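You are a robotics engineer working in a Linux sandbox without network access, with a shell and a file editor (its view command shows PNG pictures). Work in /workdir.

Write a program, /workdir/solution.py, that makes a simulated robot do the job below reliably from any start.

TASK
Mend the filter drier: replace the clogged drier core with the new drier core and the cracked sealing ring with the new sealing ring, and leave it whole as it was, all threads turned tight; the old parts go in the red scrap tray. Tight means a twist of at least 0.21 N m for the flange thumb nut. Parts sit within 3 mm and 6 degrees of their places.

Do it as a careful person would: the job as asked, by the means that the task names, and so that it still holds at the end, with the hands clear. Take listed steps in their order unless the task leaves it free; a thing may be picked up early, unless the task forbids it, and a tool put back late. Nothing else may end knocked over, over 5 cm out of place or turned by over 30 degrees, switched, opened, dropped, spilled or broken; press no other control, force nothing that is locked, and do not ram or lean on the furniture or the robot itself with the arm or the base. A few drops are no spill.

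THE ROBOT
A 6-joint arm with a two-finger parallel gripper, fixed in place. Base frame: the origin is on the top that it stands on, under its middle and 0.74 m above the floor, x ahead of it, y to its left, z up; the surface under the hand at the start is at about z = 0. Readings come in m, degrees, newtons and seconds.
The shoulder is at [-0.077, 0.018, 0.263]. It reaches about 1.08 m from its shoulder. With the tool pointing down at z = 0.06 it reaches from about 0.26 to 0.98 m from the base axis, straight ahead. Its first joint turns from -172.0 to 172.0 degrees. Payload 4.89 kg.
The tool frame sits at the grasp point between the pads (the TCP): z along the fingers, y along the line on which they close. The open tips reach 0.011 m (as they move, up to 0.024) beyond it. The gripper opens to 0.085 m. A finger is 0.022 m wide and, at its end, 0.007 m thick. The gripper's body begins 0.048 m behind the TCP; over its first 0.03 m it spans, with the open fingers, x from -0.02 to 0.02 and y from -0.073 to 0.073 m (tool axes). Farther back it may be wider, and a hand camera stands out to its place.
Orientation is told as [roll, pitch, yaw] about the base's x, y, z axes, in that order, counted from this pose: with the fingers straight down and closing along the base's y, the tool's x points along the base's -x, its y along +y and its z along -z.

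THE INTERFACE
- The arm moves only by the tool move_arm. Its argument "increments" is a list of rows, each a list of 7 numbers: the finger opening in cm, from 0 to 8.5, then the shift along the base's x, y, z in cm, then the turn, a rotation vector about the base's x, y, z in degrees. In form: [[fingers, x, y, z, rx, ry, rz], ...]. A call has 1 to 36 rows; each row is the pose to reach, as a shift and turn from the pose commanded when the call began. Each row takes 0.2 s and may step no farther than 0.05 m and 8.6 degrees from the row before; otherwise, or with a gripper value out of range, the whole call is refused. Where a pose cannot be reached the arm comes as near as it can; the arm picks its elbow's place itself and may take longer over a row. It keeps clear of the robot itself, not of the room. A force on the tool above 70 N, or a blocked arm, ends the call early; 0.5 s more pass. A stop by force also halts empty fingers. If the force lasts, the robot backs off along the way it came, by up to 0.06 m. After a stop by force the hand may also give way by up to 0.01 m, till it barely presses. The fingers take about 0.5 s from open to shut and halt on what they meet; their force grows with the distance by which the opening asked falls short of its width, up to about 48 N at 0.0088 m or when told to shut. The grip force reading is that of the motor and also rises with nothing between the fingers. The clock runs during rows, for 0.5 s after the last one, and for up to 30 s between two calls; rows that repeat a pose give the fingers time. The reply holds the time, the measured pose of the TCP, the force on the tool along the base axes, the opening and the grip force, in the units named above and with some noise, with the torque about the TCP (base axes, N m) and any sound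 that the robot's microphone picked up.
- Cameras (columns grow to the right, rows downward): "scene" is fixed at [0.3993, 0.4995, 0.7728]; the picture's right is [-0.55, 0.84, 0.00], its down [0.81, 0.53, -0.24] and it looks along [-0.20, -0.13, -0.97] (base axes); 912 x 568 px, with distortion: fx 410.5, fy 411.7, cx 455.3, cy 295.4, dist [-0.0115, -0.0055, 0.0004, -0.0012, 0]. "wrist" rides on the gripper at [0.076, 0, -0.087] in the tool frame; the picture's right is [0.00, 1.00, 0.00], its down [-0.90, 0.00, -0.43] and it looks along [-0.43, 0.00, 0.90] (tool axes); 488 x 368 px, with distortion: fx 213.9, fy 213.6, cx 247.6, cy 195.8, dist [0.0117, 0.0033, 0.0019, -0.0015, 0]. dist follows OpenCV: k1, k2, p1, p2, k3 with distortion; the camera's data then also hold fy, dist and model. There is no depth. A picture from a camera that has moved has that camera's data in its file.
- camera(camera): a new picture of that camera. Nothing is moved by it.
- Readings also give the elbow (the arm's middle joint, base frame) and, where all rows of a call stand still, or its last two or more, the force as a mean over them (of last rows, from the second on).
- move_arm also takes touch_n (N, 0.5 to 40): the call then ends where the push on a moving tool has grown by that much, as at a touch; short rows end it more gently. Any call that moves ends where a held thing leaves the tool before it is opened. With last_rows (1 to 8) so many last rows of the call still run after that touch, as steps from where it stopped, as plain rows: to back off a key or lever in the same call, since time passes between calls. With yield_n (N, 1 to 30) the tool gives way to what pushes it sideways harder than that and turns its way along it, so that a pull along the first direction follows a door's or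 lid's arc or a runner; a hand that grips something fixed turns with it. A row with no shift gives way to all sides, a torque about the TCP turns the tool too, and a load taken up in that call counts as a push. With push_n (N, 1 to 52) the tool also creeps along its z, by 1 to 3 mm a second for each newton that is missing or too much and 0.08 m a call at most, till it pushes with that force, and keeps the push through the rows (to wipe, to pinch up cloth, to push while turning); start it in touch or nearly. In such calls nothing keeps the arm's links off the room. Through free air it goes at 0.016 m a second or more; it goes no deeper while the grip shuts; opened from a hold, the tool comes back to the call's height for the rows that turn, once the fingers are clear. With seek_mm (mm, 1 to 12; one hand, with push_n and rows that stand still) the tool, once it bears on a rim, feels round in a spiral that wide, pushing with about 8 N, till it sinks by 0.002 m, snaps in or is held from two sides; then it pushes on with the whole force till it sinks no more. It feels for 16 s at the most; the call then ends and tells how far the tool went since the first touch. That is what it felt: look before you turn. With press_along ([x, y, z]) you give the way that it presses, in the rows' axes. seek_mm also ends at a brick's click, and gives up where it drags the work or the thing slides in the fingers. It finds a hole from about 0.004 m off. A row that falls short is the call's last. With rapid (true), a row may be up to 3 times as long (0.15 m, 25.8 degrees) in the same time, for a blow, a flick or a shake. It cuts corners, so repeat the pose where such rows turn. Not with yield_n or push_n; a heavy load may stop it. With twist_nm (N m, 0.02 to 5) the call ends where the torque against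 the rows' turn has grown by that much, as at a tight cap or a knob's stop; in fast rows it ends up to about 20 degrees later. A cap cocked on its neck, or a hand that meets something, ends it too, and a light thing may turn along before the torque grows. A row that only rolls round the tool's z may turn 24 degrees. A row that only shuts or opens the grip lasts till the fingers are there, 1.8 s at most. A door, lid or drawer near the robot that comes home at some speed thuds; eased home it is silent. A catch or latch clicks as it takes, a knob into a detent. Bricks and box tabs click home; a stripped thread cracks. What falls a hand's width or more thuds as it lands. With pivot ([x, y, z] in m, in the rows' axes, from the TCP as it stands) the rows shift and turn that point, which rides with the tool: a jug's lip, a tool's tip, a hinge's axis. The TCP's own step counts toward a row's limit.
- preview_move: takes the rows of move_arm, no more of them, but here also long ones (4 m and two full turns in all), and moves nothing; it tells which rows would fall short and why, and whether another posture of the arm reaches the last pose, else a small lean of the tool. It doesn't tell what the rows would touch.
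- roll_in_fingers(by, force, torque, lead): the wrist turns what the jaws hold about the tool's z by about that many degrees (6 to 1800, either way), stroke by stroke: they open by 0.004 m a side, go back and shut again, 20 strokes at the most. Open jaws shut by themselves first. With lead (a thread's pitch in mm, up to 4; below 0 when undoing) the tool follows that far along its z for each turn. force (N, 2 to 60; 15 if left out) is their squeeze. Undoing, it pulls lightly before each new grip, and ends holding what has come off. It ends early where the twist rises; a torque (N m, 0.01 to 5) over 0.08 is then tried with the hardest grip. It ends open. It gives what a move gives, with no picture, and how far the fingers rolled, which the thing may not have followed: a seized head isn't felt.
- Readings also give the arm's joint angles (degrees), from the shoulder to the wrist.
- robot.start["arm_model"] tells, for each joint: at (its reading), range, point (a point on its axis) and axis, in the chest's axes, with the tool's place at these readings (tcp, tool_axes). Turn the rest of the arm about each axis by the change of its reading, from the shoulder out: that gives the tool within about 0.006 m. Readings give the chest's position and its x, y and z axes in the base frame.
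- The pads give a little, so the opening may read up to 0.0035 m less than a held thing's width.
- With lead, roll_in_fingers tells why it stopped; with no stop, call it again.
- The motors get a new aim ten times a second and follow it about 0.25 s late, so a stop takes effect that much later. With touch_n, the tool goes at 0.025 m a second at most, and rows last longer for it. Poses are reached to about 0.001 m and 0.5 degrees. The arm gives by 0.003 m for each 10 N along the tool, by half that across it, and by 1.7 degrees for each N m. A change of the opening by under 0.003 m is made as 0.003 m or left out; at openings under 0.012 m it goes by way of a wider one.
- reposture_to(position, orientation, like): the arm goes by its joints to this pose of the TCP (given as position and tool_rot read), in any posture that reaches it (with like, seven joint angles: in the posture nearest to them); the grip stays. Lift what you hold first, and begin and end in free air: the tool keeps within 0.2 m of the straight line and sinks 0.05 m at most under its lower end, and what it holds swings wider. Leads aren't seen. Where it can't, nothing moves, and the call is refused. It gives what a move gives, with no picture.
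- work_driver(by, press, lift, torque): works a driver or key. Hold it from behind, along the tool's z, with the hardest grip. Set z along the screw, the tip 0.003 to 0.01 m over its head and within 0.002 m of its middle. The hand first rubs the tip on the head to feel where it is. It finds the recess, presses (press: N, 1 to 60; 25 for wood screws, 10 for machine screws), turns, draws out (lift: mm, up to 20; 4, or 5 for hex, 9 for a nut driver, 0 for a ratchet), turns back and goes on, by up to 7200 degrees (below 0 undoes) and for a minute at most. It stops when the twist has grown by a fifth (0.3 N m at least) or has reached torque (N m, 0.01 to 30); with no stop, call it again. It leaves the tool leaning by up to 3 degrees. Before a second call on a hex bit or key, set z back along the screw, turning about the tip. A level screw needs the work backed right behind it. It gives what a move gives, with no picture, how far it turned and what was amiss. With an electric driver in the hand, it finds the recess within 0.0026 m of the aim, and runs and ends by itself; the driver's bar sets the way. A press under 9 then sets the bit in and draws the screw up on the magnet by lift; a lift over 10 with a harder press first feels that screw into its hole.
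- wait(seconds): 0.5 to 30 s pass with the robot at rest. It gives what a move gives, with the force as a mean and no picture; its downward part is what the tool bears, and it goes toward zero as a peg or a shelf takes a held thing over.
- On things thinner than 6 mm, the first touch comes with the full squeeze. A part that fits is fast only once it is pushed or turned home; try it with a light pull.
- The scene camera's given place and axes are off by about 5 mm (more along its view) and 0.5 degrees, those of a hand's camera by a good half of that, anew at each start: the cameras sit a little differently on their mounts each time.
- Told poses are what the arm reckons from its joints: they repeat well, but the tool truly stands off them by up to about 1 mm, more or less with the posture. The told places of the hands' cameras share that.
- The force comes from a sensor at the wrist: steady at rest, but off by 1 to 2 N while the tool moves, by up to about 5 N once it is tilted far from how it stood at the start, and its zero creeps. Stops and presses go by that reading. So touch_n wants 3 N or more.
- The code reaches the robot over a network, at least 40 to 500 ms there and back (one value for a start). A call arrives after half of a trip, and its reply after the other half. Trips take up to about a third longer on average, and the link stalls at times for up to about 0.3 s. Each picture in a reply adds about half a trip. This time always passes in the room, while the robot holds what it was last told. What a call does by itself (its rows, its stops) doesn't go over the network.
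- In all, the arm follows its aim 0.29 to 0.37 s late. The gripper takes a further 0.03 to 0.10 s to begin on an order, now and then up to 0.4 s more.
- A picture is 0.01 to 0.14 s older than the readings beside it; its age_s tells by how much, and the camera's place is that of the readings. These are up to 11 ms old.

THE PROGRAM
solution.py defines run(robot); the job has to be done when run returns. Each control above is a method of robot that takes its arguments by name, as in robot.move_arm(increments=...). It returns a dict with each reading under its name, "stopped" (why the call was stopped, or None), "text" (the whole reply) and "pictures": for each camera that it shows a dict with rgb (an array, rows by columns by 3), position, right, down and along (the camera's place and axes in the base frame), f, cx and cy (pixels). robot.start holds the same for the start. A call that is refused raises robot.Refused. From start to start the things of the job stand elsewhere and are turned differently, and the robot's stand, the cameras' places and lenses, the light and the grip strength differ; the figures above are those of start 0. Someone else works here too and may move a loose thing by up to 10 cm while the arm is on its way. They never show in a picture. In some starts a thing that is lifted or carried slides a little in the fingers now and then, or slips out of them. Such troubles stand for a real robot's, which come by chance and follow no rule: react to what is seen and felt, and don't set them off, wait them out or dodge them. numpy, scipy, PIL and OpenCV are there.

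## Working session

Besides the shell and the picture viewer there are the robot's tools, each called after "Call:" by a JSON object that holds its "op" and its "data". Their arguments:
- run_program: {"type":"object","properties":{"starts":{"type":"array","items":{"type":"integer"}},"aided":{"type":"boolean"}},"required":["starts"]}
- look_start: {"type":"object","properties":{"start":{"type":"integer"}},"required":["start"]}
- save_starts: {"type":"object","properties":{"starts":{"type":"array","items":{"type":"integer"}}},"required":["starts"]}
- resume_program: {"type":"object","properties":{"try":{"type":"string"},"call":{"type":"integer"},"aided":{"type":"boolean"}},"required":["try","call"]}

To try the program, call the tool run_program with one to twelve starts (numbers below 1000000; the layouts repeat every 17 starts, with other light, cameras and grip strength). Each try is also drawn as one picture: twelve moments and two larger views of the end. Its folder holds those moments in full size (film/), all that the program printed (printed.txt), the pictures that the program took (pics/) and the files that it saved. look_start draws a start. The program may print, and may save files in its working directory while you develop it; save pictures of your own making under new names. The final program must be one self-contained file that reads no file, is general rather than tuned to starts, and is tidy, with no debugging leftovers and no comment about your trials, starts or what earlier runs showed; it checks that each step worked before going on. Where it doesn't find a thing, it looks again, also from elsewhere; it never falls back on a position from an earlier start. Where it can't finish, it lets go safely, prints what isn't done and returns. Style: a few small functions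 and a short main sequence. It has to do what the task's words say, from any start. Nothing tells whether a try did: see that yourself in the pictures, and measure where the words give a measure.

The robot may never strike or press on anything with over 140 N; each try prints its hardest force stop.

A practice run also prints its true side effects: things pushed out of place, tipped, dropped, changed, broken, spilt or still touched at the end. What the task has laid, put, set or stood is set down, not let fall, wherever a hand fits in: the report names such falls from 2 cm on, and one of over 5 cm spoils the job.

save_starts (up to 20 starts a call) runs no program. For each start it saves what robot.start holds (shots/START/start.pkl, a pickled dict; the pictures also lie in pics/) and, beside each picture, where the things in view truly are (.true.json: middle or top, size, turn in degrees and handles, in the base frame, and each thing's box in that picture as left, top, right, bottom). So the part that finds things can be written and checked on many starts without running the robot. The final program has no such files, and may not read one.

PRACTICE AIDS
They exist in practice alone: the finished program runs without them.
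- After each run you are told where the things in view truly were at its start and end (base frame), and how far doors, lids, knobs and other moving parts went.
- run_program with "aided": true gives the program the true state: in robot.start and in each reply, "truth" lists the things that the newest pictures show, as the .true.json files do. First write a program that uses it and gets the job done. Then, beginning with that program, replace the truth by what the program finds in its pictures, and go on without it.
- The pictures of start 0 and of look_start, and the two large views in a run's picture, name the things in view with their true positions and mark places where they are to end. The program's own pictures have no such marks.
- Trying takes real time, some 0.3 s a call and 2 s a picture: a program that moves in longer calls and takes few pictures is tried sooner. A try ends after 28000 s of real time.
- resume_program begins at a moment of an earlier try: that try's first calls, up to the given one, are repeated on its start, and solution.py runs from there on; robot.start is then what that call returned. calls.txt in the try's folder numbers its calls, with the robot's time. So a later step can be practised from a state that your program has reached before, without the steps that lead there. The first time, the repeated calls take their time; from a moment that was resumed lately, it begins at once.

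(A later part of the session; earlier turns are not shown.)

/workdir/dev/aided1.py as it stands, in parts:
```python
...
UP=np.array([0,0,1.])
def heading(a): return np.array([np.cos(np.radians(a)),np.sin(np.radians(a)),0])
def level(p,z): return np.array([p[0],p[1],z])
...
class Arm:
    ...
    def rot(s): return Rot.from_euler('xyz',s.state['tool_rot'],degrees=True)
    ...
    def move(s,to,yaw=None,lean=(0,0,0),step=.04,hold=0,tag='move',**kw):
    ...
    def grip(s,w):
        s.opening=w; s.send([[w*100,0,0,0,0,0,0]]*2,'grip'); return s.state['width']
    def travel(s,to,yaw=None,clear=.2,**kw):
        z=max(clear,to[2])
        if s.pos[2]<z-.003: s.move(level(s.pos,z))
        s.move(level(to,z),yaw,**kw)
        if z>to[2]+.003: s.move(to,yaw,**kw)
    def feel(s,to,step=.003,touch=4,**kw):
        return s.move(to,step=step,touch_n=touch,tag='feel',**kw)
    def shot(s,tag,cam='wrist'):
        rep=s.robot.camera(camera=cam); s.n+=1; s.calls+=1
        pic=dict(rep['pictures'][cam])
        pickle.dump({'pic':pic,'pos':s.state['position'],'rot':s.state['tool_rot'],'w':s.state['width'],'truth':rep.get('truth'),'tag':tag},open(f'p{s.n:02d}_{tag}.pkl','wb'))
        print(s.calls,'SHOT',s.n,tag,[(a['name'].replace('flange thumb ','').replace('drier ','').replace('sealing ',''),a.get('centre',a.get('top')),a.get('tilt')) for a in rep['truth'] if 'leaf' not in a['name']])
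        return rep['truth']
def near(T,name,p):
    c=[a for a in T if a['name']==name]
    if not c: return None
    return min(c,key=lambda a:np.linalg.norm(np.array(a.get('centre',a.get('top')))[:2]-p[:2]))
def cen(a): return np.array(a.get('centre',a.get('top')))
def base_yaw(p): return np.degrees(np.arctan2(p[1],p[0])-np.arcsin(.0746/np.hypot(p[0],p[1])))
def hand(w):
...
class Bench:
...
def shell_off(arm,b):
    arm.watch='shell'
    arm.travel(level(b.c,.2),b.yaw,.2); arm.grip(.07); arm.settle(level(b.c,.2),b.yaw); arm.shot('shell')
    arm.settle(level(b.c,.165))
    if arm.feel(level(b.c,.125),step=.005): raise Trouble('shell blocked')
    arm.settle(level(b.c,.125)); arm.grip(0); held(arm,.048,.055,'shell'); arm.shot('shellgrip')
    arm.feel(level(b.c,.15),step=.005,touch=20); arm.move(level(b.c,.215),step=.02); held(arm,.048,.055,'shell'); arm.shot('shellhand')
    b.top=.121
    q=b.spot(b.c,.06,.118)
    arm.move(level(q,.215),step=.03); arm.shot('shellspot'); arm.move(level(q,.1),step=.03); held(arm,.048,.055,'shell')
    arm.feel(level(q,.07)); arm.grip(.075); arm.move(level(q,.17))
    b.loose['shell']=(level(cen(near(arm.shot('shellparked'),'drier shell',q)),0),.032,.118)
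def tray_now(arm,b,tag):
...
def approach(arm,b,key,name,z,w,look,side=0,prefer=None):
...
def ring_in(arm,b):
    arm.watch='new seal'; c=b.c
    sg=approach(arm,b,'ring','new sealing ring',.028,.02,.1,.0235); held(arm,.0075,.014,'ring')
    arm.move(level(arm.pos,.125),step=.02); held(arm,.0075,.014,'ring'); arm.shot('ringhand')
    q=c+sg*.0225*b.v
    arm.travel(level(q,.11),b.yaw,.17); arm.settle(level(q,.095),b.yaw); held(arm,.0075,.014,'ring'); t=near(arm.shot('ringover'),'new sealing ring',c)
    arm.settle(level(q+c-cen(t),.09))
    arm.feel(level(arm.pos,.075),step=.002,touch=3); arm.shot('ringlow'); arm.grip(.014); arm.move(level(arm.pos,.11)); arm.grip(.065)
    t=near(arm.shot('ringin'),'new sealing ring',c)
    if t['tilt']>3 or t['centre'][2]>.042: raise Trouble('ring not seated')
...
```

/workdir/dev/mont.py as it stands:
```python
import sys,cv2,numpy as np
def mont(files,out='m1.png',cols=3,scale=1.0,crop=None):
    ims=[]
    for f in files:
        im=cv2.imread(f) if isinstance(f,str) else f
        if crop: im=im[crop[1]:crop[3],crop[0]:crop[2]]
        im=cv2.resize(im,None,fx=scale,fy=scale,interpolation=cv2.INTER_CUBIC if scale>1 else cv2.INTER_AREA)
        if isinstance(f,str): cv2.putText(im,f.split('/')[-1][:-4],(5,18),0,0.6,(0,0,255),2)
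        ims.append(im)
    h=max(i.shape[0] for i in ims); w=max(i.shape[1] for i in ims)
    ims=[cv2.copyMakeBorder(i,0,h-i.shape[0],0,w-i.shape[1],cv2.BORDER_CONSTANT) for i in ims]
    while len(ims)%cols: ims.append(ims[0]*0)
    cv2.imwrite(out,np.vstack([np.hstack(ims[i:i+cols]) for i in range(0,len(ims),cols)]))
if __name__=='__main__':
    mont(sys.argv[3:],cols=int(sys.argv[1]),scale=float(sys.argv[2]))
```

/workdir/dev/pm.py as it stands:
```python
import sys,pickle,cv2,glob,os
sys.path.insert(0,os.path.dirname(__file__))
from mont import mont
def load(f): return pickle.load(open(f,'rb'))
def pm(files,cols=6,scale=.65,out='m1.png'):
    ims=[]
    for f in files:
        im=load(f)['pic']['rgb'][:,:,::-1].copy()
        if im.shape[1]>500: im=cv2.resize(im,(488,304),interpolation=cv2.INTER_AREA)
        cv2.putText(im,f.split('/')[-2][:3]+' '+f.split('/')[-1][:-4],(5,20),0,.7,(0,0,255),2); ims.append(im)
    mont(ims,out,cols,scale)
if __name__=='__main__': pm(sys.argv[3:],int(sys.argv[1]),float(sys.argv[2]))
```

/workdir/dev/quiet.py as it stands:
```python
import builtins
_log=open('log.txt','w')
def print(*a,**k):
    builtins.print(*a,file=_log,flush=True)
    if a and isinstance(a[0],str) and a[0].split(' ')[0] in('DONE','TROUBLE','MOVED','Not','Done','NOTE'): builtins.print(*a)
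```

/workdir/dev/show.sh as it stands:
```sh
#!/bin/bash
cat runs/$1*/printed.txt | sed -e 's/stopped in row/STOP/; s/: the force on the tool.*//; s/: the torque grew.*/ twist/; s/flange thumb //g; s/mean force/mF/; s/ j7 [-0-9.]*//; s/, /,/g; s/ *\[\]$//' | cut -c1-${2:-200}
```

```bash
cd /workdir; cat > dev/lg.sh <<'E'
#!/bin/bash
# lg.sh run start from to
sed -n "${3},${4}p" runs/$1*_start$2/log.txt | sed -e "s/SHOT \([0-9]* [a-z0-9_]*\).*/SHOT \1/; s/stopped in row \([0-9]*\): the \([a-z]* [a-z]*\).*/STOP \1 \2/; s/, /,/g; s/\.0\([],]\)/\1/g" | cut -c1-${5:-170}
E
chmod +x dev/lg.sh; echo == 30; dev/lg.sh 015 30 48 84;  echo == 22; dev/lg.sh 015 22 68 90; for s in 12 25 31; do echo == $s; n=$(wc -l < runs/015_start$s/log.txt); dev/lg.sh 015 $s $((n-21)) $((n-5)); done
```

```text
== 30
47 SHOT 10 nutparked0
48 move t 173.9 [0.3591,-0.47,0.2001] -149.9 F [0.6,1.2,-0.9] Tz 0.0 w 0.04 0.0  
49 move t 177.7 [0.3195,-0.5583,0.2] -36.6 F [0,0.5,-0.6] Tz 0.0 w 0.04 0.0  
50 move t 181.4 [0.281,-0.6459,0.2] 76.3 F [0.5,0.3,0.1] Tz -0.02 w 0.04 0.1  
51 move t 182.8 [0.2796,-0.6458,0.1201] 76.2 F [0.3,0,1] Tz 0.02 w 0.04 0.0 [([0,-0,-62],0)] 
52 grip t 183.9 [0.2796,-0.6456,0.1201] 76.2 F [0.42,-0.27,0.61] Tz 0.01 w 0.036 0.1 [([0,-0,-62],0)] 
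53 SHOT 11 nut1
54 move t 185.4 [0.2802,-0.6462,0.0969] 53.5 F [0.2,0.3,0.2] Tz 0.01 w 0.036 0.1 [([-0,0,-39],0)] 
55 SHOT 12 nutlow1
56 feel t 187.1 [0.2804,-0.6465,0.0816] 53.6 F [-0.1,0.6,0.1] Tz 0.01 w 0.036 0.1 [([-0,0,-24],0)] 
57 strokes t 188.6 [0.2803,-0.6462,0.0818] 92.8 F [-2.5,-0.6,2.2] Tz -0.02 w 0.0288 35.0 [([-0,0,-24],0)] ['out of reach,approached as far as the arm can: row 3 (row 3: j
58 move t 190.3 [0.2808,-0.6457,0.0806] 53.5 F [0,0.5,0] Tz 0.0 w 0.036 0.0 [([-1,-0,-23],0)] 
59 move t 191.3 [0.2799,-0.6462,0.0816] 53.5 F [0,0.2,0.1] Tz 0.0 w 0.036 0.1 [([0,0,-24],0)] 
60 strokes t 192.8 [0.28,-0.6461,0.0818] 93.1 F [-1.7,-1.8,-0.2] Tz -0.04 w 0.0296 34.8 [([0,0,-24],0)] ['out of reach,approached as far as the arm can: row 3 (row 3: joi
61 move t 194.6 [0.281,-0.6454,0.0814] 53.2 F [-0.1,0.6,-0.1] Tz -0.01 w 0.0368 0.0 [([-1,-1,-23],0)] 
62 move t 195.5 [0.2801,-0.6459,0.0814] 53.3 F [-0.3,0.1,-0.1] Tz -0.02 w 0.0368 0.1 [([-0,-0,-23],0)] 
63 strokes t 197.0 [0.2801,-0.6457,0.0817] 92.9 F [-4.9,2.3,0.3] Tz -0.03 w 0.03 34.6 [([-0,-0,-23],0)] ['out of reach,approached as far as the arm can: row 3 (row 3: joi
64 move t 199.2 [0.2816,-0.6463,0.0825] 53.3 F [0.4,0.4,-0.3] Tz 0.0 w 0.036 0.0 [([-2,0,-24],0)] 
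65 move t 200.1 [0.2798,-0.646,0.0826] 53.4 F [0.3,0.6,-0.2] Tz -0.01 w 0.036 0.1 [([0,0,-24],0)] 
66 strokes t 201.7 [0.28,-0.646,0.0828] 92.9 F [-0.1,0.2,2.1] Tz -0.03 w 0.03 34.7 [([0,0,-24],0)] ['out of reach,approached as far as the arm can: row 3 (row 3: joint 6 
67 move t 203.4 [0.28,-0.6461,0.082] 53.6 F [0.3,0.2,-0.4] Tz -0.02 w 0.036 0.0 [([0,0,-23],0)] 
68 strokes t 205.3 [0.2801,-0.646,0.0822] 92.9 F [-3.6,2.4,-0.1] Tz -0.04 w 0.0296 35.1 [([-0,0,-23],0)] ['out of reach,approached as far as the arm can: row 3 (row 3: jo
69 move t 207.5 [0.2815,-0.6462,0.0825] 53.4 F [0.1,0.2,-0.4] Tz 0.01 w 0.0356 0.1 [([-1,0,-24],0)] 
70 move t 208.4 [0.2801,-0.6459,0.0835] 53.4 F [0.3,-0.5,-0.8] Tz -0.01 w 0.0356 0.2 [([-0,-0,-25],0)] 
71 strokes t 210.0 [0.28,-0.6458,0.0837] 93.0 F [-2,-0.9,0.1] Tz -0.03 w 0.0292 34.7 [([0,-0,-25],0)] ['out of reach,approached as far as the arm can: row 3 (row 3: joint
72 move t 211.7 [0.2813,-0.6458,0.0831] 53.2 F [0.2,-0.4,-0.2] Tz -0.01 w 0.0364 0.1 [([-1,-0,-24],0)] 
73 move t 212.7 [0.2791,-0.6462,0.0828] 53.3 F [0.8,-0.1,-0.3] Tz -0.01 w 0.0364 0.1 [([1,0,-24],0)] 
74 strokes t 214.2 [0.28,-0.6463,0.0835] 93.1 F [-1.1,-2.5,-0.3] Tz -0.03 w 0.0276 34.7 [([0,0,-25],0)] ['out of reach,approached as far as the arm can: row 3 (row 3: joi
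75 move t 215.9 [0.2804,-0.6458,0.0838] 53.1 F [0,0.3,-0.1] Tz -0.01 w 0.036 0.0 [([-0,-0,-25],0)] 
76 strokes t 217.5 [0.2802,-0.6456,0.0843] 93.0 F [-2.8,-1.2,-0.7] Tz -0.04 w 0.028 35.4 [([-0,-0,-25],0)] ['out of reach,approached as far as the arm can: row 3 (row 3: 
77 move t 219.2 [0.2814,-0.6457,0.0833] 53.3 F [0,-0.2,0.1] Tz 0.0 w 0.0364 0.0 [([-1,-0,-24],0)] 
78 move t 220.4 [0.2793,-0.6464,0.0845] 53.3 F [0.2,-0.1,-0.2] Tz 0.0 w 0.0364 0.1 [([1,0,-26],0)] 
79 strokes t 221.9 [0.2802,-0.6466,0.0849] 93.1 F [-1.7,-2.4,-0.7] Tz -0.03 w 0.0288 34.7 [([-0,1,-26],0)] ['out of reach,approached as far as the arm can: row 3 (row 3: 
80 move t 223.7 [0.281,-0.6457,0.0842] 53.3 F [0.3,-0.2,0.1] Tz -0.01 w 0.036 0.1 [([-1,-0,-25],0)] 
81 move t 224.6 [0.2802,-0.6462,0.0845] 53.3 F [-0.1,0.6,-0.1] Tz -0.01 w 0.036 0.0 [([-0,0,-26],0)] 
82 strokes t 226.1 [0.2801,-0.6462,0.0847] 93.1 F [-1.6,-2.2,-0.2] Tz -0.03 w 0.0296 34.9 [([-0,0,-25],0)] ['out of reach,approached as far as the arm can: row 3 (row 3: 
83 move t 227.9 [0.2813,-0.6453,0.0845] 53.4 F [-0.1,-0.5,0.4] Tz 0.0 w 0.0364 0.0 [([-1,-1,-25],0)] 
== 22
67 strokes t 285.9 [0.1696,0.6463,0.0832] -103.2 F [0.5,0.6,-0.5] Tz 0.01 w 0.0361 0.0 [([0,-0,-20],0)] 
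68 strokes t 296.0 [0.1696,0.6463,0.0832] -103.1 F [0.1,0.1,-0.3] Tz 0.01 w 0.0361 0.0 [([0,-0,-19],0)] 
69 strokes t 305.9 [0.1696,0.6463,0.0832] -103.2 F [0.2,0.3,-0.3] Tz 0.01 w 0.0361 0.0 [([0,-0,-19],0)] 
70 move t 307.1 [0.1696,0.6463,0.0849] -103.1 F [0,0.3,0] Tz 0.0 w 0.0361 0.1 [([0,-0,-21],0)] 
71 strokes t 317.4 [0.1701,0.6462,0.0849] -103.3 F [-0.5,0.1,0.1] Tz 0.0 w 0.0361 0.1 [([-0,-0,-20],0)] 
72 strokes t 327.5 [0.1698,0.6461,0.0849] -103.1 F [0.3,0.7,-0.1] Tz 0.0 w 0.0361 0.1 [([0,-0,-19],0)] 
73 strokes t 337.7 [0.1699,0.6463,0.0844] -103.0 F [-0.6,0.3,-0.5] Tz 0.0 w 0.0361 0.1 [([0,-0,-18],0)] 
74 grip t 339.3 [0.1698,0.6463,0.0844] -103.0 F [-0.72,0.37,-0.22] Tz 0.0 w 0.0277 40.9 [([0,-0,-18],0)] 
75 move t 341.5 [0.17,0.6459,0.085] -57.1 F [-2.3,2.7,-0.1] Tz 0.01 w 0.0277 41.2 [([0,0,-19],0)] 
76 feel t 344.0 [0.1701,0.646,0.1001] -57.3 F [0.3,0.8,-0.3] Tz 0.0 w 0.0277 40.8 [([-0,0,-19],0)] 
77 move t 345.7 [0.17,0.6457,0.1108] -80.0 F [0.2,0,-1] Tz 0.0 w 0.0277 40.9 [([0,0,-19],0)] 
78 SHOT 13 nuthand1
GRASP None (array([0.09 ,0.71 ,0.027]),np.float64(-63.207484760890495),1) 0.02325574096944181
79 move t 348.1 [0.0904,0.7102,0.1196] -80.4 F [0.3,0.7,-1] Tz 0.0 w 0.0277 40.2 [([1,-0,-19],0)] 
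80 move t 349.7 [0.0904,0.7103,0.12] -63.1 F [-0.1,0.2,-0.8] Tz 0.0 w 0.0277 40.8 [([1,-0,-19],0)] 
81 SHOT 14 nutspot1
82 move t 351.7 [0.0899,0.7097,0.0423] -63.2 F [0.1,0.1,0.3] Tz 0.01 w 0.0165 24.3 [([1,0,-27],76)] 
83 SHOT 15 lost
84 SHOT 16 lost_s
TROUBLE Trouble('lost nut')
85 SHOT 17 trouble
86 SHOT 18 trouble_s
== 12
126 grip t 408.3 [0.1694,0.5406,0.1097] 90.3 F [0.95,-1.44,-0.07] Tz -0.01 w 0.0652 0.0  
127 SHOT 25 oldring
128 move t 409.6 [0.1702,0.5395,0.0755] 90.3 F [2.2,-1.1,-0.1] Tz -0.01 w 0.0652 0.1 [([-0,1,-36],0)] 
129 feel t 411.9 [0.1701,0.5408,0.0573] 90.3 F [1.3,-1.4,0.3] Tz -0.02 w 0.0652 0.0 [([-0,-1,-17],0)] 
130 grip t 414.0 [0.1701,0.5407,0.0573] 90.3 F [1.21,-1.56,0.82] Tz -0.02 w 0.0553 45.0 [([-0,-1,-17],0)] 
131 move t 415.4 [0.1699,0.5403,0.0681] 90.3 F [0.8,-1.8,-0.2] Tz -0.03 w 0.0553 44.5 [([0,-0,-17],0)] 
132 move t 416.8 [0.157,0.5406,0.0679] 90.3 F [2,-1.8,-0.6] Tz -0.02 w 0.0553 44.2 [([0,-1,-17],0)] 
133 feel t 418.1 [0.1571,0.5407,0.0675] 90.3 F [2.3,-2,0.5] Tz -0.03 w 0.0553 44.6 [([-0,-1,-18],0)] ["STOP 3 force on
134 grip t 419.6 [0.1571,0.5408,0.0675] 90.3 F [2.16,-1.59,-0.12] Tz -0.02 w 0.0652 0.1 [([3,-1,-22],15)] 
135 move t 420.8 [0.1572,0.5402,0.1096] 90.3 F [1.4,-1.3,-1] Tz -0.04 w 0.0652 0.1 [([4,-0,-64],14)] 
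136 SHOT 26 oldringup
137 grip t 422.7 [0.1572,0.5404,0.1095] 90.3 F [1.52,-1.19,-0.93] Tz -0.03 w 0.0203 0.1 [([13,-0,-70],0)] 
138 move t 424.1 [0.1203,0.5404,0.1002] 90.1 F [1,-2,-0.5] Tz 0.04 w 0.0203 0.2 [([50,-0,-60],0)] 
139 move t 425.1 [0.1254,0.5394,0.0802] 89.6 F [0.8,-1.8,1] Tz 0.05 w 0.0203 0.0 [([45,1,-40],0)] 
140 SHOT 27 oldringlean
141 feel t 427.7 [0.1295,0.54,0.0643] 90.1 F [-0.1,-1.2,0.5] Tz 0.04 w 0.0203 0.1 [([41,0,-24],0)] ["STOP 7 force on
142 grip t 429.2 [0.1291,0.54,0.0653] 90.1 F [0.46,-1.87,3.52] Tz -0.02 w 0.0068 0.5 [([41,0,-25],0)] 
== 25
126 move t 435.1 [0.2201,0.5395,0.1099] 90.4 F [-0.6,0.8,0.3] Tz 0.01 w 0.0651 0.1  
127 SHOT 25 oldring
128 move t 437.0 [0.2203,0.5405,0.0757] 90.4 F [-0.8,0.4,0.4] Tz 0.01 w 0.0651 0.1 [([-0,-0,-36],0)] 
129 feel t 439.4 [0.2193,0.5398,0.0569] 90.4 F [-0.1,0.2,0.4] Tz 0.03 w 0.0651 0.0 [([1,0,-17],0)] 
130 grip t 441.1 [0.2194,0.5398,0.0572] 90.4 F [-0.52,0.05,1.23] Tz 0.01 w 0.0553 41.1 [([1,0,-17],0)] 
131 move t 442.8 [0.2192,0.5401,0.0678] 90.4 F [-0.4,0.2,-0.2] Tz 0.01 w 0.0553 40.2 [([1,-0,-17],1)] 
132 move t 444.4 [0.2062,0.5401,0.0676] 90.4 F [-0.1,0.4,-0.1] Tz 0.0 w 0.0553 40.5 [([1,-0,-18],0)] 
133 feel t 446.0 [0.2064,0.5401,0.0672] 90.4 F [0.3,0.2,0.3] Tz 0.0 w 0.0553 40.4 [([1,-0,-17],0)] ["STOP 3 force on
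134 grip t 447.7 [0.2064,0.5401,0.0671] 90.4 F [0.19,0.49,-0.07] Tz 0.0 w 0.0651 0.0 [([4,-0,-21],15)] 
135 move t 449.2 [0.2063,0.5393,0.1103] 90.4 F [-0.2,0.6,-0.2] Tz -0.01 w 0.0651 0.0 [([6,1,-64],14)] 
136 SHOT 26 oldringup
137 grip t 451.5 [0.2064,0.5395,0.1102] 90.4 F [-0.11,0.54,-0.44] Tz -0.01 w 0.0203 0.0 [([14,1,-70],0)] 
138 move t 453.0 [0.1704,0.5408,0.0996] 89.9 F [-0.2,1.3,0.4] Tz -0.05 w 0.0203 0.0 [([50,-1,-60],0)] 
139 move t 454.2 [0.1755,0.54,0.0811] 89.9 F [-0.6,1.8,0.5] Tz -0.07 w 0.0203 0.0 [([45,0,-41],0)] 
140 SHOT 27 oldringlean
141 feel t 457.4 [0.1794,0.5395,0.0652] 89.9 F [-0.7,1.2,1.2] Tz -0.05 w 0.0203 0.0 [([41,1,-25],0)] ["STOP 7 force on
142 grip t 459.1 [0.1793,0.5394,0.0656] 89.9 F [-0.97,0.57,1.73] Tz -0.05 w 0.0053 0.1 [([41,1,-26],0)] 
== 31
123 grip t 400.1 [0.1698,0.4901,0.1095] 89.7 F [-0.08,0.08,-1.04] Tz -0.01 w 0.0652 0.1  
124 SHOT 25 oldring
125 move t 401.6 [0.1697,0.4903,0.0752] 89.7 F [-1.2,0.5,-0.3] Tz 0.01 w 0.0652 0.1 [([0,-0,-35],0)] 
126 feel t 403.9 [0.17,0.4901,0.0571] 89.7 F [-0.6,0.9,-0.3] Tz 0.0 w 0.0652 0.1 [([0,-0,-17],0)] 
127 grip t 405.9 [0.1701,0.4901,0.0572] 89.7 F [-1.05,0.48,-0.05] Tz 0.0 w 0.0551 39.5 [([1,-0,-17],0)] 
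128 move t 407.6 [0.1702,0.4901,0.0676] 89.7 F [-1.3,0.2,-0.8] Tz -0.03 w 0.0551 39.3 [([1,-0,-17],1)] 
129 move t 409.0 [0.1576,0.4898,0.0683] 89.7 F [-0.4,0.8,-0.2] Tz -0.01 w 0.0551 39.8 [([0,0,-17],0)] 
130 feel t 410.3 [0.1573,0.4901,0.0672] 89.7 F [-0.9,1.3,-0.1] Tz -0.01 w 0.0551 39.0 [([1,-0,-17],0)] ["STOP 3 force on
131 grip t 411.7 [0.1573,0.4901,0.0672] 89.7 F [-0.59,1.11,-0.21] Tz 0.0 w 0.0652 0.0 [([2,-0,-21],15)] 
132 move t 413.0 [0.1574,0.4904,0.1102] 89.7 F [-0.4,1,-0.4] Tz -0.02 w 0.0652 0.1 [([4,-0,-64],14)] 
133 SHOT 26 oldringup
134 grip t 414.7 [0.1572,0.4903,0.1098] 89.7 F [-0.49,1.11,-0.68] Tz -0.02 w 0.0202 0.1 [([8,-0,-64],13)] 
135 move t 416.0 [0.1201,0.4893,0.1004] 90.3 F [-1.2,1.5,-0.4] Tz -0.09 w 0.0202 0.1 [([45,1,-54],13)] 
136 move t 417.0 [0.1256,0.4902,0.0801] 89.8 F [-1.5,1.2,0] Tz -0.07 w 0.0202 0.0 [([39,-0,-34],13)] 
137 SHOT 27 oldringlean
138 feel t 419.6 [0.1302,0.491,0.0653] 89.8 F [-1.4,1.3,0.8] Tz -0.07 w 0.0202 0.1 [([35,-1,-19],13)] ["STOP 7 force on
139 grip t 421.2 [0.1312,0.4912,0.0676] 89.7 F [2.06,0.6,5.05] Tz -0.1 w 0.0068 3.1 [([29,-1,-17],24)] 
```

```bash
cd /workdir && grep -h 'out of reach' runs/015_start30/log.txt | head -1 | cut -c100-400; python3 - <<'E'
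import pickle,numpy as np
for s in (0,3,6,9,15):
    st=pickle.load(open(f'shots/{s}/start.pkl','rb'))
    print(s,st['position'],st['joint angles'],[l for l in st['text'].split('\n') if 'allow' in l])
    print([ (j['range']) for j in st['arm_model']['joints']] if 'joints' in st['arm_model'] else st['arm_model'])
E
dev/lg.sh 015 32 133 160; python3 dev/pm.py 4 1 runs/015_start22/p1[345]_*.pkl runs/015_start{12,25,31}/p26*.pkl runs/015_start{31,32}/p27*.pkl
```

```text
0, 0.0, -24.0], 0)] ['out of reach, approached as far as the arm can: row 3 (row 3: joint 6 at its end (1 is at the shoulder); short by 0.001 ']
0 [-0.0034, 0.5604, 0.3849] [82.7, 8.1, 0.0, 90.2, 98.3, 90.0, 82.7] []
{'at': [82.73, 8.14, 0.0, 90.18, 98.3, 90.03, 82.68], 'range': [[-170.0, 170.0], [-95.0, 112.0], [0.0, 0.0], [2.0, 164.0], [-66.0, 273.0], [-170.0, 170.0], [-175.0, 175.0]], 'point': [[0.06, 0.0, 0.0], [-0.0769, 0.0175, 0.0], [-0.0769, 0.0175, 0.0], [0.0607, 0.0606, 0.4208], [0.1098, 0.4453, 0.364], [-0.0162, 0.4614, 0.364], [-0.0035, 0.5606, 0.264]], 'axis': [[0.0, 0.0, 1.0], [-0.992, 0.1266, 0.0], [0.0, 0.0, 0.0], [-0.992, 0.1266, 0.0], [0.992, -0.1266, 0.0], [-0.1266, -0.992, 0.0004], [0.0005, -0.0005, -1.0]], 'slides': [False, False, False, False, False, False, False], 'tcp': [-0.0034, 0.5605, 0.1219], 'tool_axes': [[-1.0, -0.0008, -0.0005], [-0.0008, 1.0, -0.0005], [0.0005, -0.0005, -1.0]]}
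3 [0.2514, -0.438, 0.4133] [-82.7, -4.3, 0.0, 99.0, 94.7, 90.0, -82.7] []
{'at': [-82.68, -4.35, 0.0, 98.96, 94.71, 90.02, -82.66], 'range': [[-170.0, 170.0], [-95.0, 112.0], [0.0, 0.0], [2.0, 164.0], [-66.0, 273.0], [-170.0, 170.0], [-175.0, 175.0]], 'point': [[0.06, 0.0, 0.0], [0.1969, 0.0176, 0.0], [0.1969, 0.0176, 0.0], [0.0628, 0.0329, 0.4238], [0.1126, -0.3547, 0.3923], [0.2386, -0.3385, 0.3923], [0.2513, -0.4378, 0.2925]], 'axis': [[0.0, 0.0, 1.0], [0.9918, 0.1275, 0.0], [0.0, 0.0, 0.0], [0.9918, 0.1275, 0.0], [-0.9918, -0.1275, 0.0], [-0.1275, 0.9918, -0.0017], [-0.0002, -0.0017, -1.0]], 'slides': [False, False, False, False, False, False, False], 'tcp': [0.2513, -0.4381, 0.1504], 'tool_axes': [[-1.0, 0.0002, 0.0002], [0.0002, 1.0, -0.0017], [-0.0002, -0.0017, -1.0]]}
6 [0.2038, -0.4998, 0.4003] [-88.9, 1.8, 0.0, 94.9, 96.7, 90.0, -88.8] []
{'at': [-88.89, 1.79, 0.0, 94.88, 96.67, 89.99, -88.82], 'range': [[-170.0, 170.0], [-95.0, 112.0], [0.0, 0.0], [2.0, 164.0], [-66.0, 273.0], [-170.0, 170.0], [-175.0, 175.0]], 'point': [[0.06, 0.0, 0.0], [0.198, 0.0027, 0.0], [0.198, 0.0027, 0.0], [0.0673, -0.0131, 0.4248], [0.0748, -0.4024, 0.3793], [0.2018, -0.3999, 0.3793], [0.2037, -0.4999, 0.2793]], 'axis': [[0.0, 0.0, 1.0], [0.9998, 0.0194, 0.0], [0.0, 0.0, 0.0], [0.9998, 0.0194, 0.0], [-0.9998, -0.0194, 0.0], [-0.0194, 0.9998, 0.0001], [0.0002, 0.0001, -1.0]], 'slides': [False, False, False, False, False, False, False], 'tcp': [0.2038, -0.4999, 0.1373], 'tool_axes': [[-1.0, 0.0013, -0.0002], [0.0013, 1.0, 0.0001], [0.0002, 0.0001, -1.0]]}
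9 [0.3807, -0.4467, 0.4321] [-68.4, 5.6, 0.0, 86.2, 91.8, 90.0, -68.4] []
{'at': [-68.44, 5.59, 0.0, 86.15, 91.75, 89.98, -68.43], 'range': [[-170.0, 170.0], [-95.0, 112.0], [0.0, 0.0], [2.0, 164.0], [-66.0, 273.0], [-170.0, 170.0], [-175.0, 175.0]], 'point': [[0.06, 0.0, 0.0], [0.1883, 0.0507, 0.0], [0.1883, 0.0507, 0.0], [0.0817, -0.0359, 0.423], [0.2257, -0.4003, 0.4111], [0.3438, -0.3536, 0.4111], [0.3806, -0.4466, 0.3111]], 'axis': [[0.0, 0.0, 1.0], [0.93, 0.3675, 0.0], [0.0, 0.0, 0.0], [0.93, 0.3675, 0.0], [-0.93, -0.3675, 0.0], [-0.3675, 0.93, -0.0002], [0.0003, -0.0001, -1.0]], 'slides': [False, False, False, False, False, False, False], 'tcp': [0.3807, -0.4466, 0.1691], 'tool_axes': [[-1.0, 0.0002, -0.0003], [0.0002, 1.0, -0.0001], [0.0003, -0.0001, -1.0]]}
15 [0.4743, 0.1737, 0.3552] [5.4, -7.3, 0.0, 110.2, 103.0, 90.0, 5.4] []
{'at': [5.38, -7.27, 0.0, 110.16, 102.98, 89.99, 5.4], 'range': [[-170.0, 170.0], [-95.0, 112.0], [0.0, 0.0], [2.0, 164.0], [-66.0, 273.0], [-170.0, 170.0], [-175.0, 175.0]], 'point': [[0.06, 0.0, 0.0], [0.0471, 0.1374, 0.0], [0.0471, 0.1374, 0.0], [0.0058, 0.0019, 0.4216], [0.3862, 0.0378, 0.3342], [0.3743, 0.1642, 0.3342], [0.474, 0.1736, 0.2343]], 'axis': [[0.0, 0.0, 1.0], [-0.0938, 0.9956, 0.0], [0.0, 0.0, 0.0], [-0.0938, 0.9956, 0.0], [0.0938, -0.9956, 0.0], [-0.9956, -0.0938, -0.0016], [0.0016, 0.0003, -1.0]], 'slides': [False, False, False, False, False, False, False], 'tcp': [0.4743, 0.1737, 0.0923], 'tool_axes': [[-1.0, 0.0004, -0.0016], [0.0004, 1.0, 0.0003], [0.0016, 0.0003, -1.0]]}
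131 move t 413.2 [0.5016,0.3322,0.068] 44.9 F [0.1,-0.6,-0.7] Tz 0.0 w 0.0547 45.4 [([0,1,-17],0)] 
132 move t 414.7 [0.4929,0.3415,0.0677] 44.9 F [0.6,-0.5,-0.5] Tz 0.03 w 0.0547 45.8 [([0,1,-17],0)] 
133 feel t 416.0 [0.4928,0.3414,0.0672] 44.9 F [0.2,-0.3,0.2] Tz 0.0 w 0.0547 45.5 [([0,1,-17],0)] ["STOP 3 force on
134 grip t 417.4 [0.4928,0.3414,0.0672] 44.9 F [0.26,-0.34,-0.07] Tz 0.0 w 0.0653 0.0 [([1,-0,-20],15)] 
135 move t 418.7 [0.492,0.3409,0.1105] 44.9 F [0.2,-0.4,-1] Tz -0.01 w 0.0653 0.1 [([3,0,-64],15)] 
136 SHOT 26 oldringup
137 grip t 420.7 [0.4921,0.3411,0.1103] 44.9 F [0.24,-0.58,-0.92] Tz -0.01 w 0.0195 0.1 [([3,-0,-63],15)] 
138 move t 421.9 [0.4676,0.3675,0.1002] 44.9 F [0.8,-0.6,-0.5] Tz 0.0 w 0.0195 0.0 [([27,-26,-53],15)] 
139 move t 423.0 [0.4702,0.3634,0.0802] 44.9 F [0.8,-0.4,-0.3] Tz -0.02 w 0.0195 0.0 [([25,-22,-33],15)] 
140 SHOT 27 oldringlean
141 feel t 425.7 [0.4731,0.3611,0.064] 45.5 F [0,0.8,0.3] Tz 0.02 w 0.0195 0.1 [([22,-20,-17],15)] ["STOP 7 force on
142 grip t 427.5 [0.4731,0.3609,0.0639] 45.5 F [0.17,0.09,0] Tz -0.01 w 0.0096 30.9 [([20,-20,-17],16)] 
143 move t 429.4 [0.4736,0.3609,0.109] 45.0 F [0.6,-0.6,-0.7] Tz 0.02 w 0.0096 30.9 [([20,-20,-17],15)] 
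144 move t 430.6 [0.4735,0.3604,0.1249] 45.0 F [0.4,-0.3,-0.7] Tz 0.01 w 0.0096 30.5 [([17,-16,-24],0)] 
145 SHOT 28 oldringhand
146 move t 433.0 [0.6406,0.5052,0.1253] 45.0 F [0.2,0,-0.6] Tz -0.02 w 0.0096 31.0 [([16,-16,-24],1)] 
147 SHOT 29 tray2
148 move t 434.3 [0.6411,0.5037,0.1251] 45.0 F [-0.1,-0.1,-0.5] Tz -0.01 w 0.0096 31.2 [([16,-16,-24],1)] 
149 move t 435.6 [0.6414,0.5036,0.0497] 45.0 F [0.1,-0.2,0.1] Tz 0.03 w 0.0096 30.8 [([17,-17,-24],1)] 
150 feel t 438.0 [0.642,0.5054,0.0321] 45.0 F [0.6,-0.3,0.2] Tz 0.01 w 0.0096 31.4 [([16,-16,-24],1)] ["STOP 8 force on
151 grip t 439.6 [0.6411,0.5047,0.0323] 45.0 F [0.27,-0.21,0.04] Tz 0.01 w 0.0195 0.1 [([16,-16,-24],0)] 
152 move t 441.1 [0.6417,0.5038,0.1398] 45.0 F [0.2,-0.6,-0.6] Tz 0.01 w 0.0195 0.2  
153 SHOT 30 oldringparked
GRASP ring (array([0.2688203 ,0.29550069,0.028     ]),np.float64(-0.4381424510839125),-1) 0.028165688760723392
154 move t 442.7 [0.641,0.5036,0.1898] 45.0 F [-0.2,-0.5,-0.8] Tz -0.01 w 0.0195 0.0  
155 move t 445.9 [0.2688,0.2962,0.19] -0.6 F [1.1,0,-0.2] Tz 0.01 w 0.0195 0.2  
156 move t 447.3 [0.2692,0.295,0.1003] -0.6 F [0.4,-0.1,-0.1] Tz 0.03 w 0.0195 0.1 [([-0,24,-96],0)] 
157 grip t 448.6 [0.2692,0.295,0.1005] -0.6 F [0.38,-0.18,-0.01] Tz 0.04 w 0.0195 0.2 [([-0,24,-96],0)] 
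```

View /workdir/m1.png

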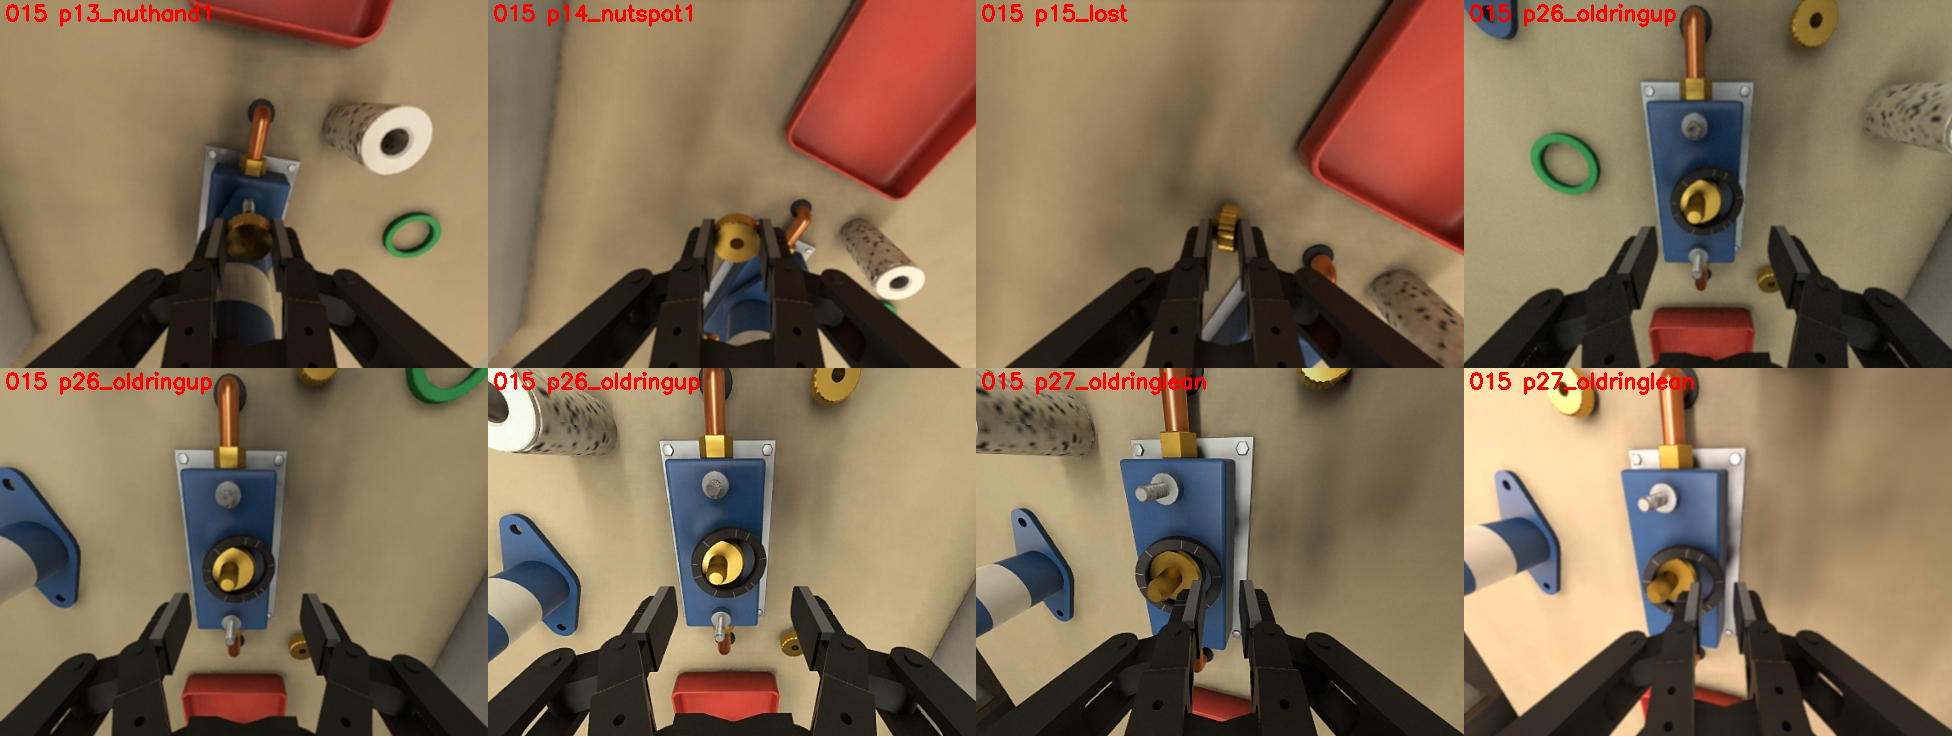

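```bash
cd /workdir && for r in 006 007 008; do echo == $r; dev/show.sh $r 150 | grep -v TIP | sed -e 's/ T \[[^]]*\]//; s/ \[[-0-9.]*,[-0-9.]*,[-0-9.]*\] F/ F/; s/sealing //' | awk '/TRUTH|rel/' | head -34; done
```

```text
== 006
rel t 840.8 [0.1704,0.5902,0.0564] F [0.9,-0.5,0.3] w 0.0551 10.3    ['mF: [0.6,-0.29,0.35]']
rel t 843.1 [0.1704,0.59,0.0612] F [0.3,-0.6,-0.7] w 0.0551 10.1    ['mF: [0.17,-0.71,-0.68]']
rel t 844.6 [0.1702,0.5901,0.1113] F [0.6,-0.4,-0.6] w 0.0529 0.0    ['STOP 2: the held thing left the tool; the com
TRUTH [('new ring',[0.019,0.611,0.004],176.0,0),('cracked sealing ring',[0.17,0.59,0.04],93.0,0)]
rel t 854.3 [0.1699,0.8105,0.0237] F [0.2,-0.2,-0.4] w 0.0656 0.0    ['mF: [0.65,-0.09,-0.37]']
TRUTH [('new ring',[0.019,0.611,0.004],176.0,0)]
rel t 866.7 [0.0189,0.611,0.0209] F [0.1,-0.1,1.0] w 0.054 0.6    ['mF: [0.1,0.05,1.0]']
rel t 869.4 [0.019,0.6109,0.0206] F [0.5,-0.1,-0.1] w 0.05 0.2    ['mF: [0.26,-0.12,0.58]']
rel t 872.2 [0.0186,0.6111,0.0214] F [-0.6,0.3,2.0] w 0.0459 3.0    ['mF: [-0.49,-0.2,1.54]']
rel t 874.9 [0.0187,0.611,0.0212] F [0.6,-0.4,0.0] w 0.0656 0.0    ['mF: [0.37,-0.34,0.19]']
TRUTH [('new ring',[0.019,0.611,0.004],177.0,0)]
rel t 877.6 [0.0187,0.6109,0.0211] F [0.1,-0.3,0.1] w 0.0532 1.0    ['mF: [0.36,-0.28,0.12]']
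TRUTH [('new ring',[0.009,0.607,0.004],178.0,0),('cracked sealing ring',[0.17,0.59,0.04],93.0,0)]
TRUTH [('new ring',[0.009,0.607,0.004],178.0,0),('cracked sealing ring',[0.17,0.59,0.04],93.0,0)]
TRUTH [('new ring',[0.009,0.607,0.004],178.0,0),('cracked sealing ring',[0.17,0.59,0.04],93.0,0)]
rel t 891.2 [0.1699,0.5908,0.064] F [0.4,-0.4,-0.5] w 0.0656 0.1    ['mF: [0.49,-0.39,-0.4]']
TRUTH [('new ring',[0.009,0.607,0.004],178.0,0),('cracked sealing ring',[0.17,0.59,0.04],93.0,0)]
== 007
rel t 899.4 [0.17,0.5904,0.0584] F [0.4,-0.4,0.2] w 0.0556 48.0    ['mF: [0.49,-0.4,0.3]']
rel t 901.7 [0.1698,0.5906,0.0624] F [0.3,0.2,-0.8] w 0.0556 48.2    ['mF: [0.11,-0.16,-0.52]']
TRUTH [('cracked ring',[0.17,0.59,0.044],93.0,0)]
rel t 904.0 [0.1699,0.5902,0.0664] F [0.1,-0.2,-0.7] w 0.0556 47.5    ['mF: [0.25,-0.17,-0.66]']
TRUTH [('cracked ring',[0.17,0.59,0.048],93.0,0)]
rel t 906.4 [0.1698,0.5903,0.0705] F [0.1,-0.1,-0.9] w 0.0556 47.6    ['mF: [0.36,-0.24,-0.78]']
TRUTH [('cracked ring',[0.17,0.59,0.052],93.0,0)]
rel t 908.7 [0.17,0.5904,0.0745] F [0.4,-0.3,-0.9] w 0.0556 47.6    ['mF: [0.37,-0.31,-0.64]']
TRUTH [('cracked ring',[0.17,0.59,0.056],93.0,0)]
rel t 910.9 [0.1701,0.5901,0.1135] F [0.5,0.0,-0.9] w 0.0416 0.0    ['STOP 3: the held thing left the tool; the c
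TRUTH [('new ring',[0.009,0.607,0.004],178.0,0),('cracked sealing ring',[0.17,0.59,0.04],93.0,0)]
rel t 921.0 [0.17,0.8097,0.0254] F [0.5,0.0,-0.4] w 0.0656 0.1    ['mF: [0.63,0.09,-0.21]']
TRUTH [('cracked ring',[0.17,0.59,0.04],93.0,0)]
rel t 932.4 [0.0083,0.6065,0.0243] F [0.5,-0.2,0.0] w 0.05 0.3    ['mF: [0.61,-0.26,0.22]']
rel t 934.3 [0.0085,0.6067,0.0248] F [0.5,0.1,1.7] w 0.0464 2.2    ['mF: [0.55,-0.14,1.3]']
rel t 936.3 [0.0085,0.6067,0.0247] F [0.1,-0.1,0.2] w 0.0429 1.9    ['mF: [0.35,-0.06,0.23]']
rel t 938.4 [0.0085,0.6067,0.0255] F [0.0,0.4,2.0] w 0.0389 4.7    ['mF: [0.04,0.13,1.62]']
rel t 940.9 [0.0085,0.6065,0.0257] F [0.6,-0.7,3.5] w 0.0356 7.3    ['mF: [0.28,-0.87,3.14]']
rel t 943.0 [0.0085,0.6063,0.0258] F [0.1,-0.6,2.1] w 0.0321 11.9    ['mF: [0.33,-1.06,3.07]']
rel t 945.7 [0.0086,0.6071,0.0245] F [0.5,0.1,-0.5] w 0.0648 0.0    ['mF: [0.35,-0.22,-0.16]']
TRUTH [('new ring',[0.009,0.607,0.004],180.0,0),('cracked sealing ring',[0.17,0.59,0.04],93.0,0)]
rel t 949.7 [0.0086,0.607,0.0225] F [0.5,0.0,-0.2] w 0.0443 1.7    ['mF: [0.45,-0.12,0.52]']
TRUTH [('new ring',[0.01,0.606,0.087],180.0,0),('cracked sealing ring',[0.17,0.59,0.04],93.0,0)]
TRUTH [('new ring',[0.169,0.589,0.048],179.0,0),('cracked sealing ring',[0.17,0.59,0.04],93.0,0)]
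TRUTH [('new ring',[0.169,0.589,0.048],179.0,0),('cracked sealing ring',[0.17,0.59,0.04],93.0,0)]
rel t 962.3 [0.1695,0.5904,0.0739] F [-0.8,0.1,1.5] w 0.05 0.2    ['mF: [-0.12,0.47,2.42]']
TRUTH [('new ring',[0.168,0.598,0.049],-175.0,4),('cracked sealing ring',[0.171,0.59,0.04],90.0,0)]
rel t 965.0 [0.1695,0.5903,0.073] F [0.4,0.3,-0.3] w 0.0656 0.0    ['mF: [0.34,0.08,0.0]']
TRUTH [('new ring',[0.168,0.598,0.049],-175.0,3),('cracked sealing ring',[0.171,0.59,0.04],90.0,0)]
rel t 977.0 [0.2621,0.3612,0.0564] F [0.5,-0.3,-0.1] w 0.04 47.6    ['mF: [0.47,-0.19,-0.15]']
TRUTH [('new drier core',[0.17,0.59,0.092],111.0,0),('clogged drier core',[0.171,0.881,0.042],90.0,0)]
rel t 989.5 [0.1701,0.5902,0.1104] F [0.3,-0.6,-0.2] w 0.0599 0.0    ['mF: [0.22,-0.48,-0.25]']
TRUTH [('new drier core',[0.169,0.595,0.09],112.0,10),('clogged drier core',[0.171,0.881,0.042],90.0,0)]
rel t 1000.2 [0.3709,0.5897,0.0814] F [0.1,-1.1,-0.5] w 0.0513 47.6    ['mF: [0.0,-0.66,0.06]']
== 008
rel t 899.4 [0.1699,0.5903,0.0564] F [0.6,-0.3,-0.3] w 0.0556 47.6    ['mF: [0.68,-0.31,-0.06]']
rel t 901.6 [0.1696,0.5905,0.0726] F [0.2,-0.4,-0.8] w 0.0556 47.8    ['mF: [0.21,-0.23,-0.74]']
TRUTH [('cracked ring',[0.17,0.59,0.056],93.0,0)]
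rel t 904.0 [0.1697,0.5903,0.0776] F [0.1,-0.1,-0.6] w 0.0556 47.8    ['mF: [0.21,-0.18,-0.77]']
TRUTH [('cracked ring',[0.17,0.59,0.061],93.0,0)]
rel t 906.3 [0.1698,0.5903,0.0824] F [0.4,0.2,-1.2] w 0.0556 47.3    ['mF: [0.3,-0.13,-0.94]']
TRUTH [('cracked ring',[0.17,0.59,0.066],93.0,0)]
rel t 909.2 [0.1696,0.5903,0.0869] F [0.3,-0.1,-0.6] w 0.0529 48.4    ['mF: [0.37,-0.18,-0.55]']
TRUTH [('cracked ring',[0.17,0.59,0.069],92.0,0)]
rel t 912.1 [0.1698,0.5908,0.0936] F [0.2,0.7,-0.2] w 0.0 37.0    ['mF: [0.4,-0.13,-0.32]','STOP 3: the held thin
TRUTH [('cracked ring',[0.171,0.59,0.044],86.0,9)]
rel t 914.4 [0.1696,0.5908,0.0987] F [0.0,-0.2,-0.6] w 0.0 38.2    ['mF: [0.01,-0.16,-0.65]']
TRUTH [('cracked ring',[0.17,0.59,0.04],86.0,0)]
rel t 917.4 [0.1697,0.5906,0.1035] F [0.1,-0.4,-0.8] w 0.0 38.3    ['mF: [0.2,-0.2,-0.74]']
TRUTH [('cracked ring',[0.17,0.59,0.04],86.0,0)]
rel t 919.7 [0.1695,0.5906,0.109] F [-0.1,-0.3,-1.0] w 0.0 38.7    ['mF: [0.02,-0.23,-0.82]']
TRUTH [('cracked ring',[0.17,0.59,0.04],86.0,0)]
rel t 922.0 [0.1696,0.5905,0.1137] F [0.2,-0.5,-0.5] w 0.0 38.3    ['mF: [0.15,-0.49,-0.73]']
TRUTH [('cracked ring',[0.17,0.59,0.04],86.0,0)]
TRUTH [('cracked ring',[0.17,0.59,0.04],86.0,0)]
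rel t 934.3 [0.1699,0.81,0.0275] F [0.2,-0.1,-0.3] w 0.0651 0.0    ['mF: [0.23,-0.21,0.06]']
TRUTH [('cracked ring',[0.17,0.59,0.04],86.0,0)]
rel t 946.0 [0.0325,0.6069,0.028] F [0.6,-0.5,-0.3] w 0.0097 47.3    ['mF: [0.58,-0.3,-0.36]']
TRUTH [('new ring',[0.01,0.607,0.004],177.0,0)]
TRUTH [('new ring',[0.01,0.607,0.086],177.0,0)]
TRUTH [('new ring',[0.17,0.591,0.057],177.0,0)]
TRUTH [('new ring',[0.171,0.591,0.055],177.0,0),('cracked sealing ring',[0.17,0.59,0.04],86.0,0)]
rel t 959.9 [0.1941,0.5905,0.0797] F [3.0,-1.2,-0.3] w 0.0165 0.0    ['mF: [2.77,-0.96,-0.34]']
TRUTH [('new ring',[0.171,0.591,0.048],176.0,0),('cracked sealing ring',[0.17,0.59,0.04],86.0,0)]
```

```bash
cd /workdir && python3 - <<'E'
s=open('dev/aided1.py').read()
s=s.replace("np.arctan2(p[1],p[0])-np.arcsin(.0746/np.hypot(p[0],p[1]))","np.arctan2(p[1],p[0]-.06)-np.arcsin(.127/np.hypot(p[0]-.06,p[1]))")
open('dev/aided1.py','w').write(s)
E
sed '/^def run(robot)/,$d' dev/aided1.py > dev/aided_lib.py
cat > dev/e12.py <<'E'
def run(robot):
    arm=Arm(robot); T=robot.start['truth']
    c=cen(near(T,'drier shell',UP)); tray=cen(near(T,'scrap',UP)); y0=near(T,'drier shell',UP)['yaw']
    yaw=y0 if heading(y0)@(tray-c)>0 else y0+180; yaw=(yaw+180)%360-180
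    b=Bench(c,yaw,level(tray,0)); c=b.c; b.studs=[c-.056*b.u,c+.056*b.u]
    try:
        arm.travel(level(c-.03*b.v,.33),yaw+90,.33); T=arm.shot('survey')+T
        for key,name,r,top in(('ring','new sealing ring',.028,.008),('core','new drier core',.019,.075)):
            b.loose[key]=(level(cen([a for a in T if a['name']==name][0]),0),r,top)
        for rep in range(3):
          for key,name,z,w,look,side,r,top,lo in(('core','new drier core',.056,.06,.13,0,.019,.075,.03),('ring','new sealing ring',.028,.02,.1,.0235,.028,.008,.0075)):
            arm.watch=name
            sg=approach(arm,b,key,name,z,w,look,side); p=arm.pos; y=arm.yaw; t0=arm.state['clock']
            def st():
                a=near(arm.state['truth'],name,p); return np.r_[arm.rot.inv().apply(cen(a)-arm.pos)*1000,a['tilt'],arm.state['width']*1000]
            s0=st(); ev=0
            way=[p+.03*UP,p+.07*UP,level(p,.24)]+[level(c-.13*b.v,.24),level(p,.24)]*3+[p+.07*UP,p+.03*UP]
            for k,q in enumerate(way):
                stop=arm.move(q); s1=st()
                if np.abs(s1-s0).max()>2.5 or stop:
                    print('NOTE',key,rep,'leg',k,'t %.0f'%(arm.state['clock']-t0),np.round(s0).tolist(),np.round(s1).tolist(),stop); arm.shot('event'); s0=s1
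                if arm.state['width']<lo: arm.shot('lost'); arm.shot('lost_s','scene'); break
            else:
                arm.feel(p-.01*UP); arm.grip(w); arm.move(level(p,look))
            a=near(arm.shot(key+'down'),name,p)
            if a['tilt']>10 or a['centre'][2]>top/2+.003: print('NOTE down',a); return
            b.loose[key]=(level(cen(a),0),r,top)
        print('DONE')
    except Exception as e:
        print('TROUBLE',repr(e))
E
cat dev/aided_lib.py dev/quiet.py dev/e12.py > solution.py
```

```text
(no output)
```

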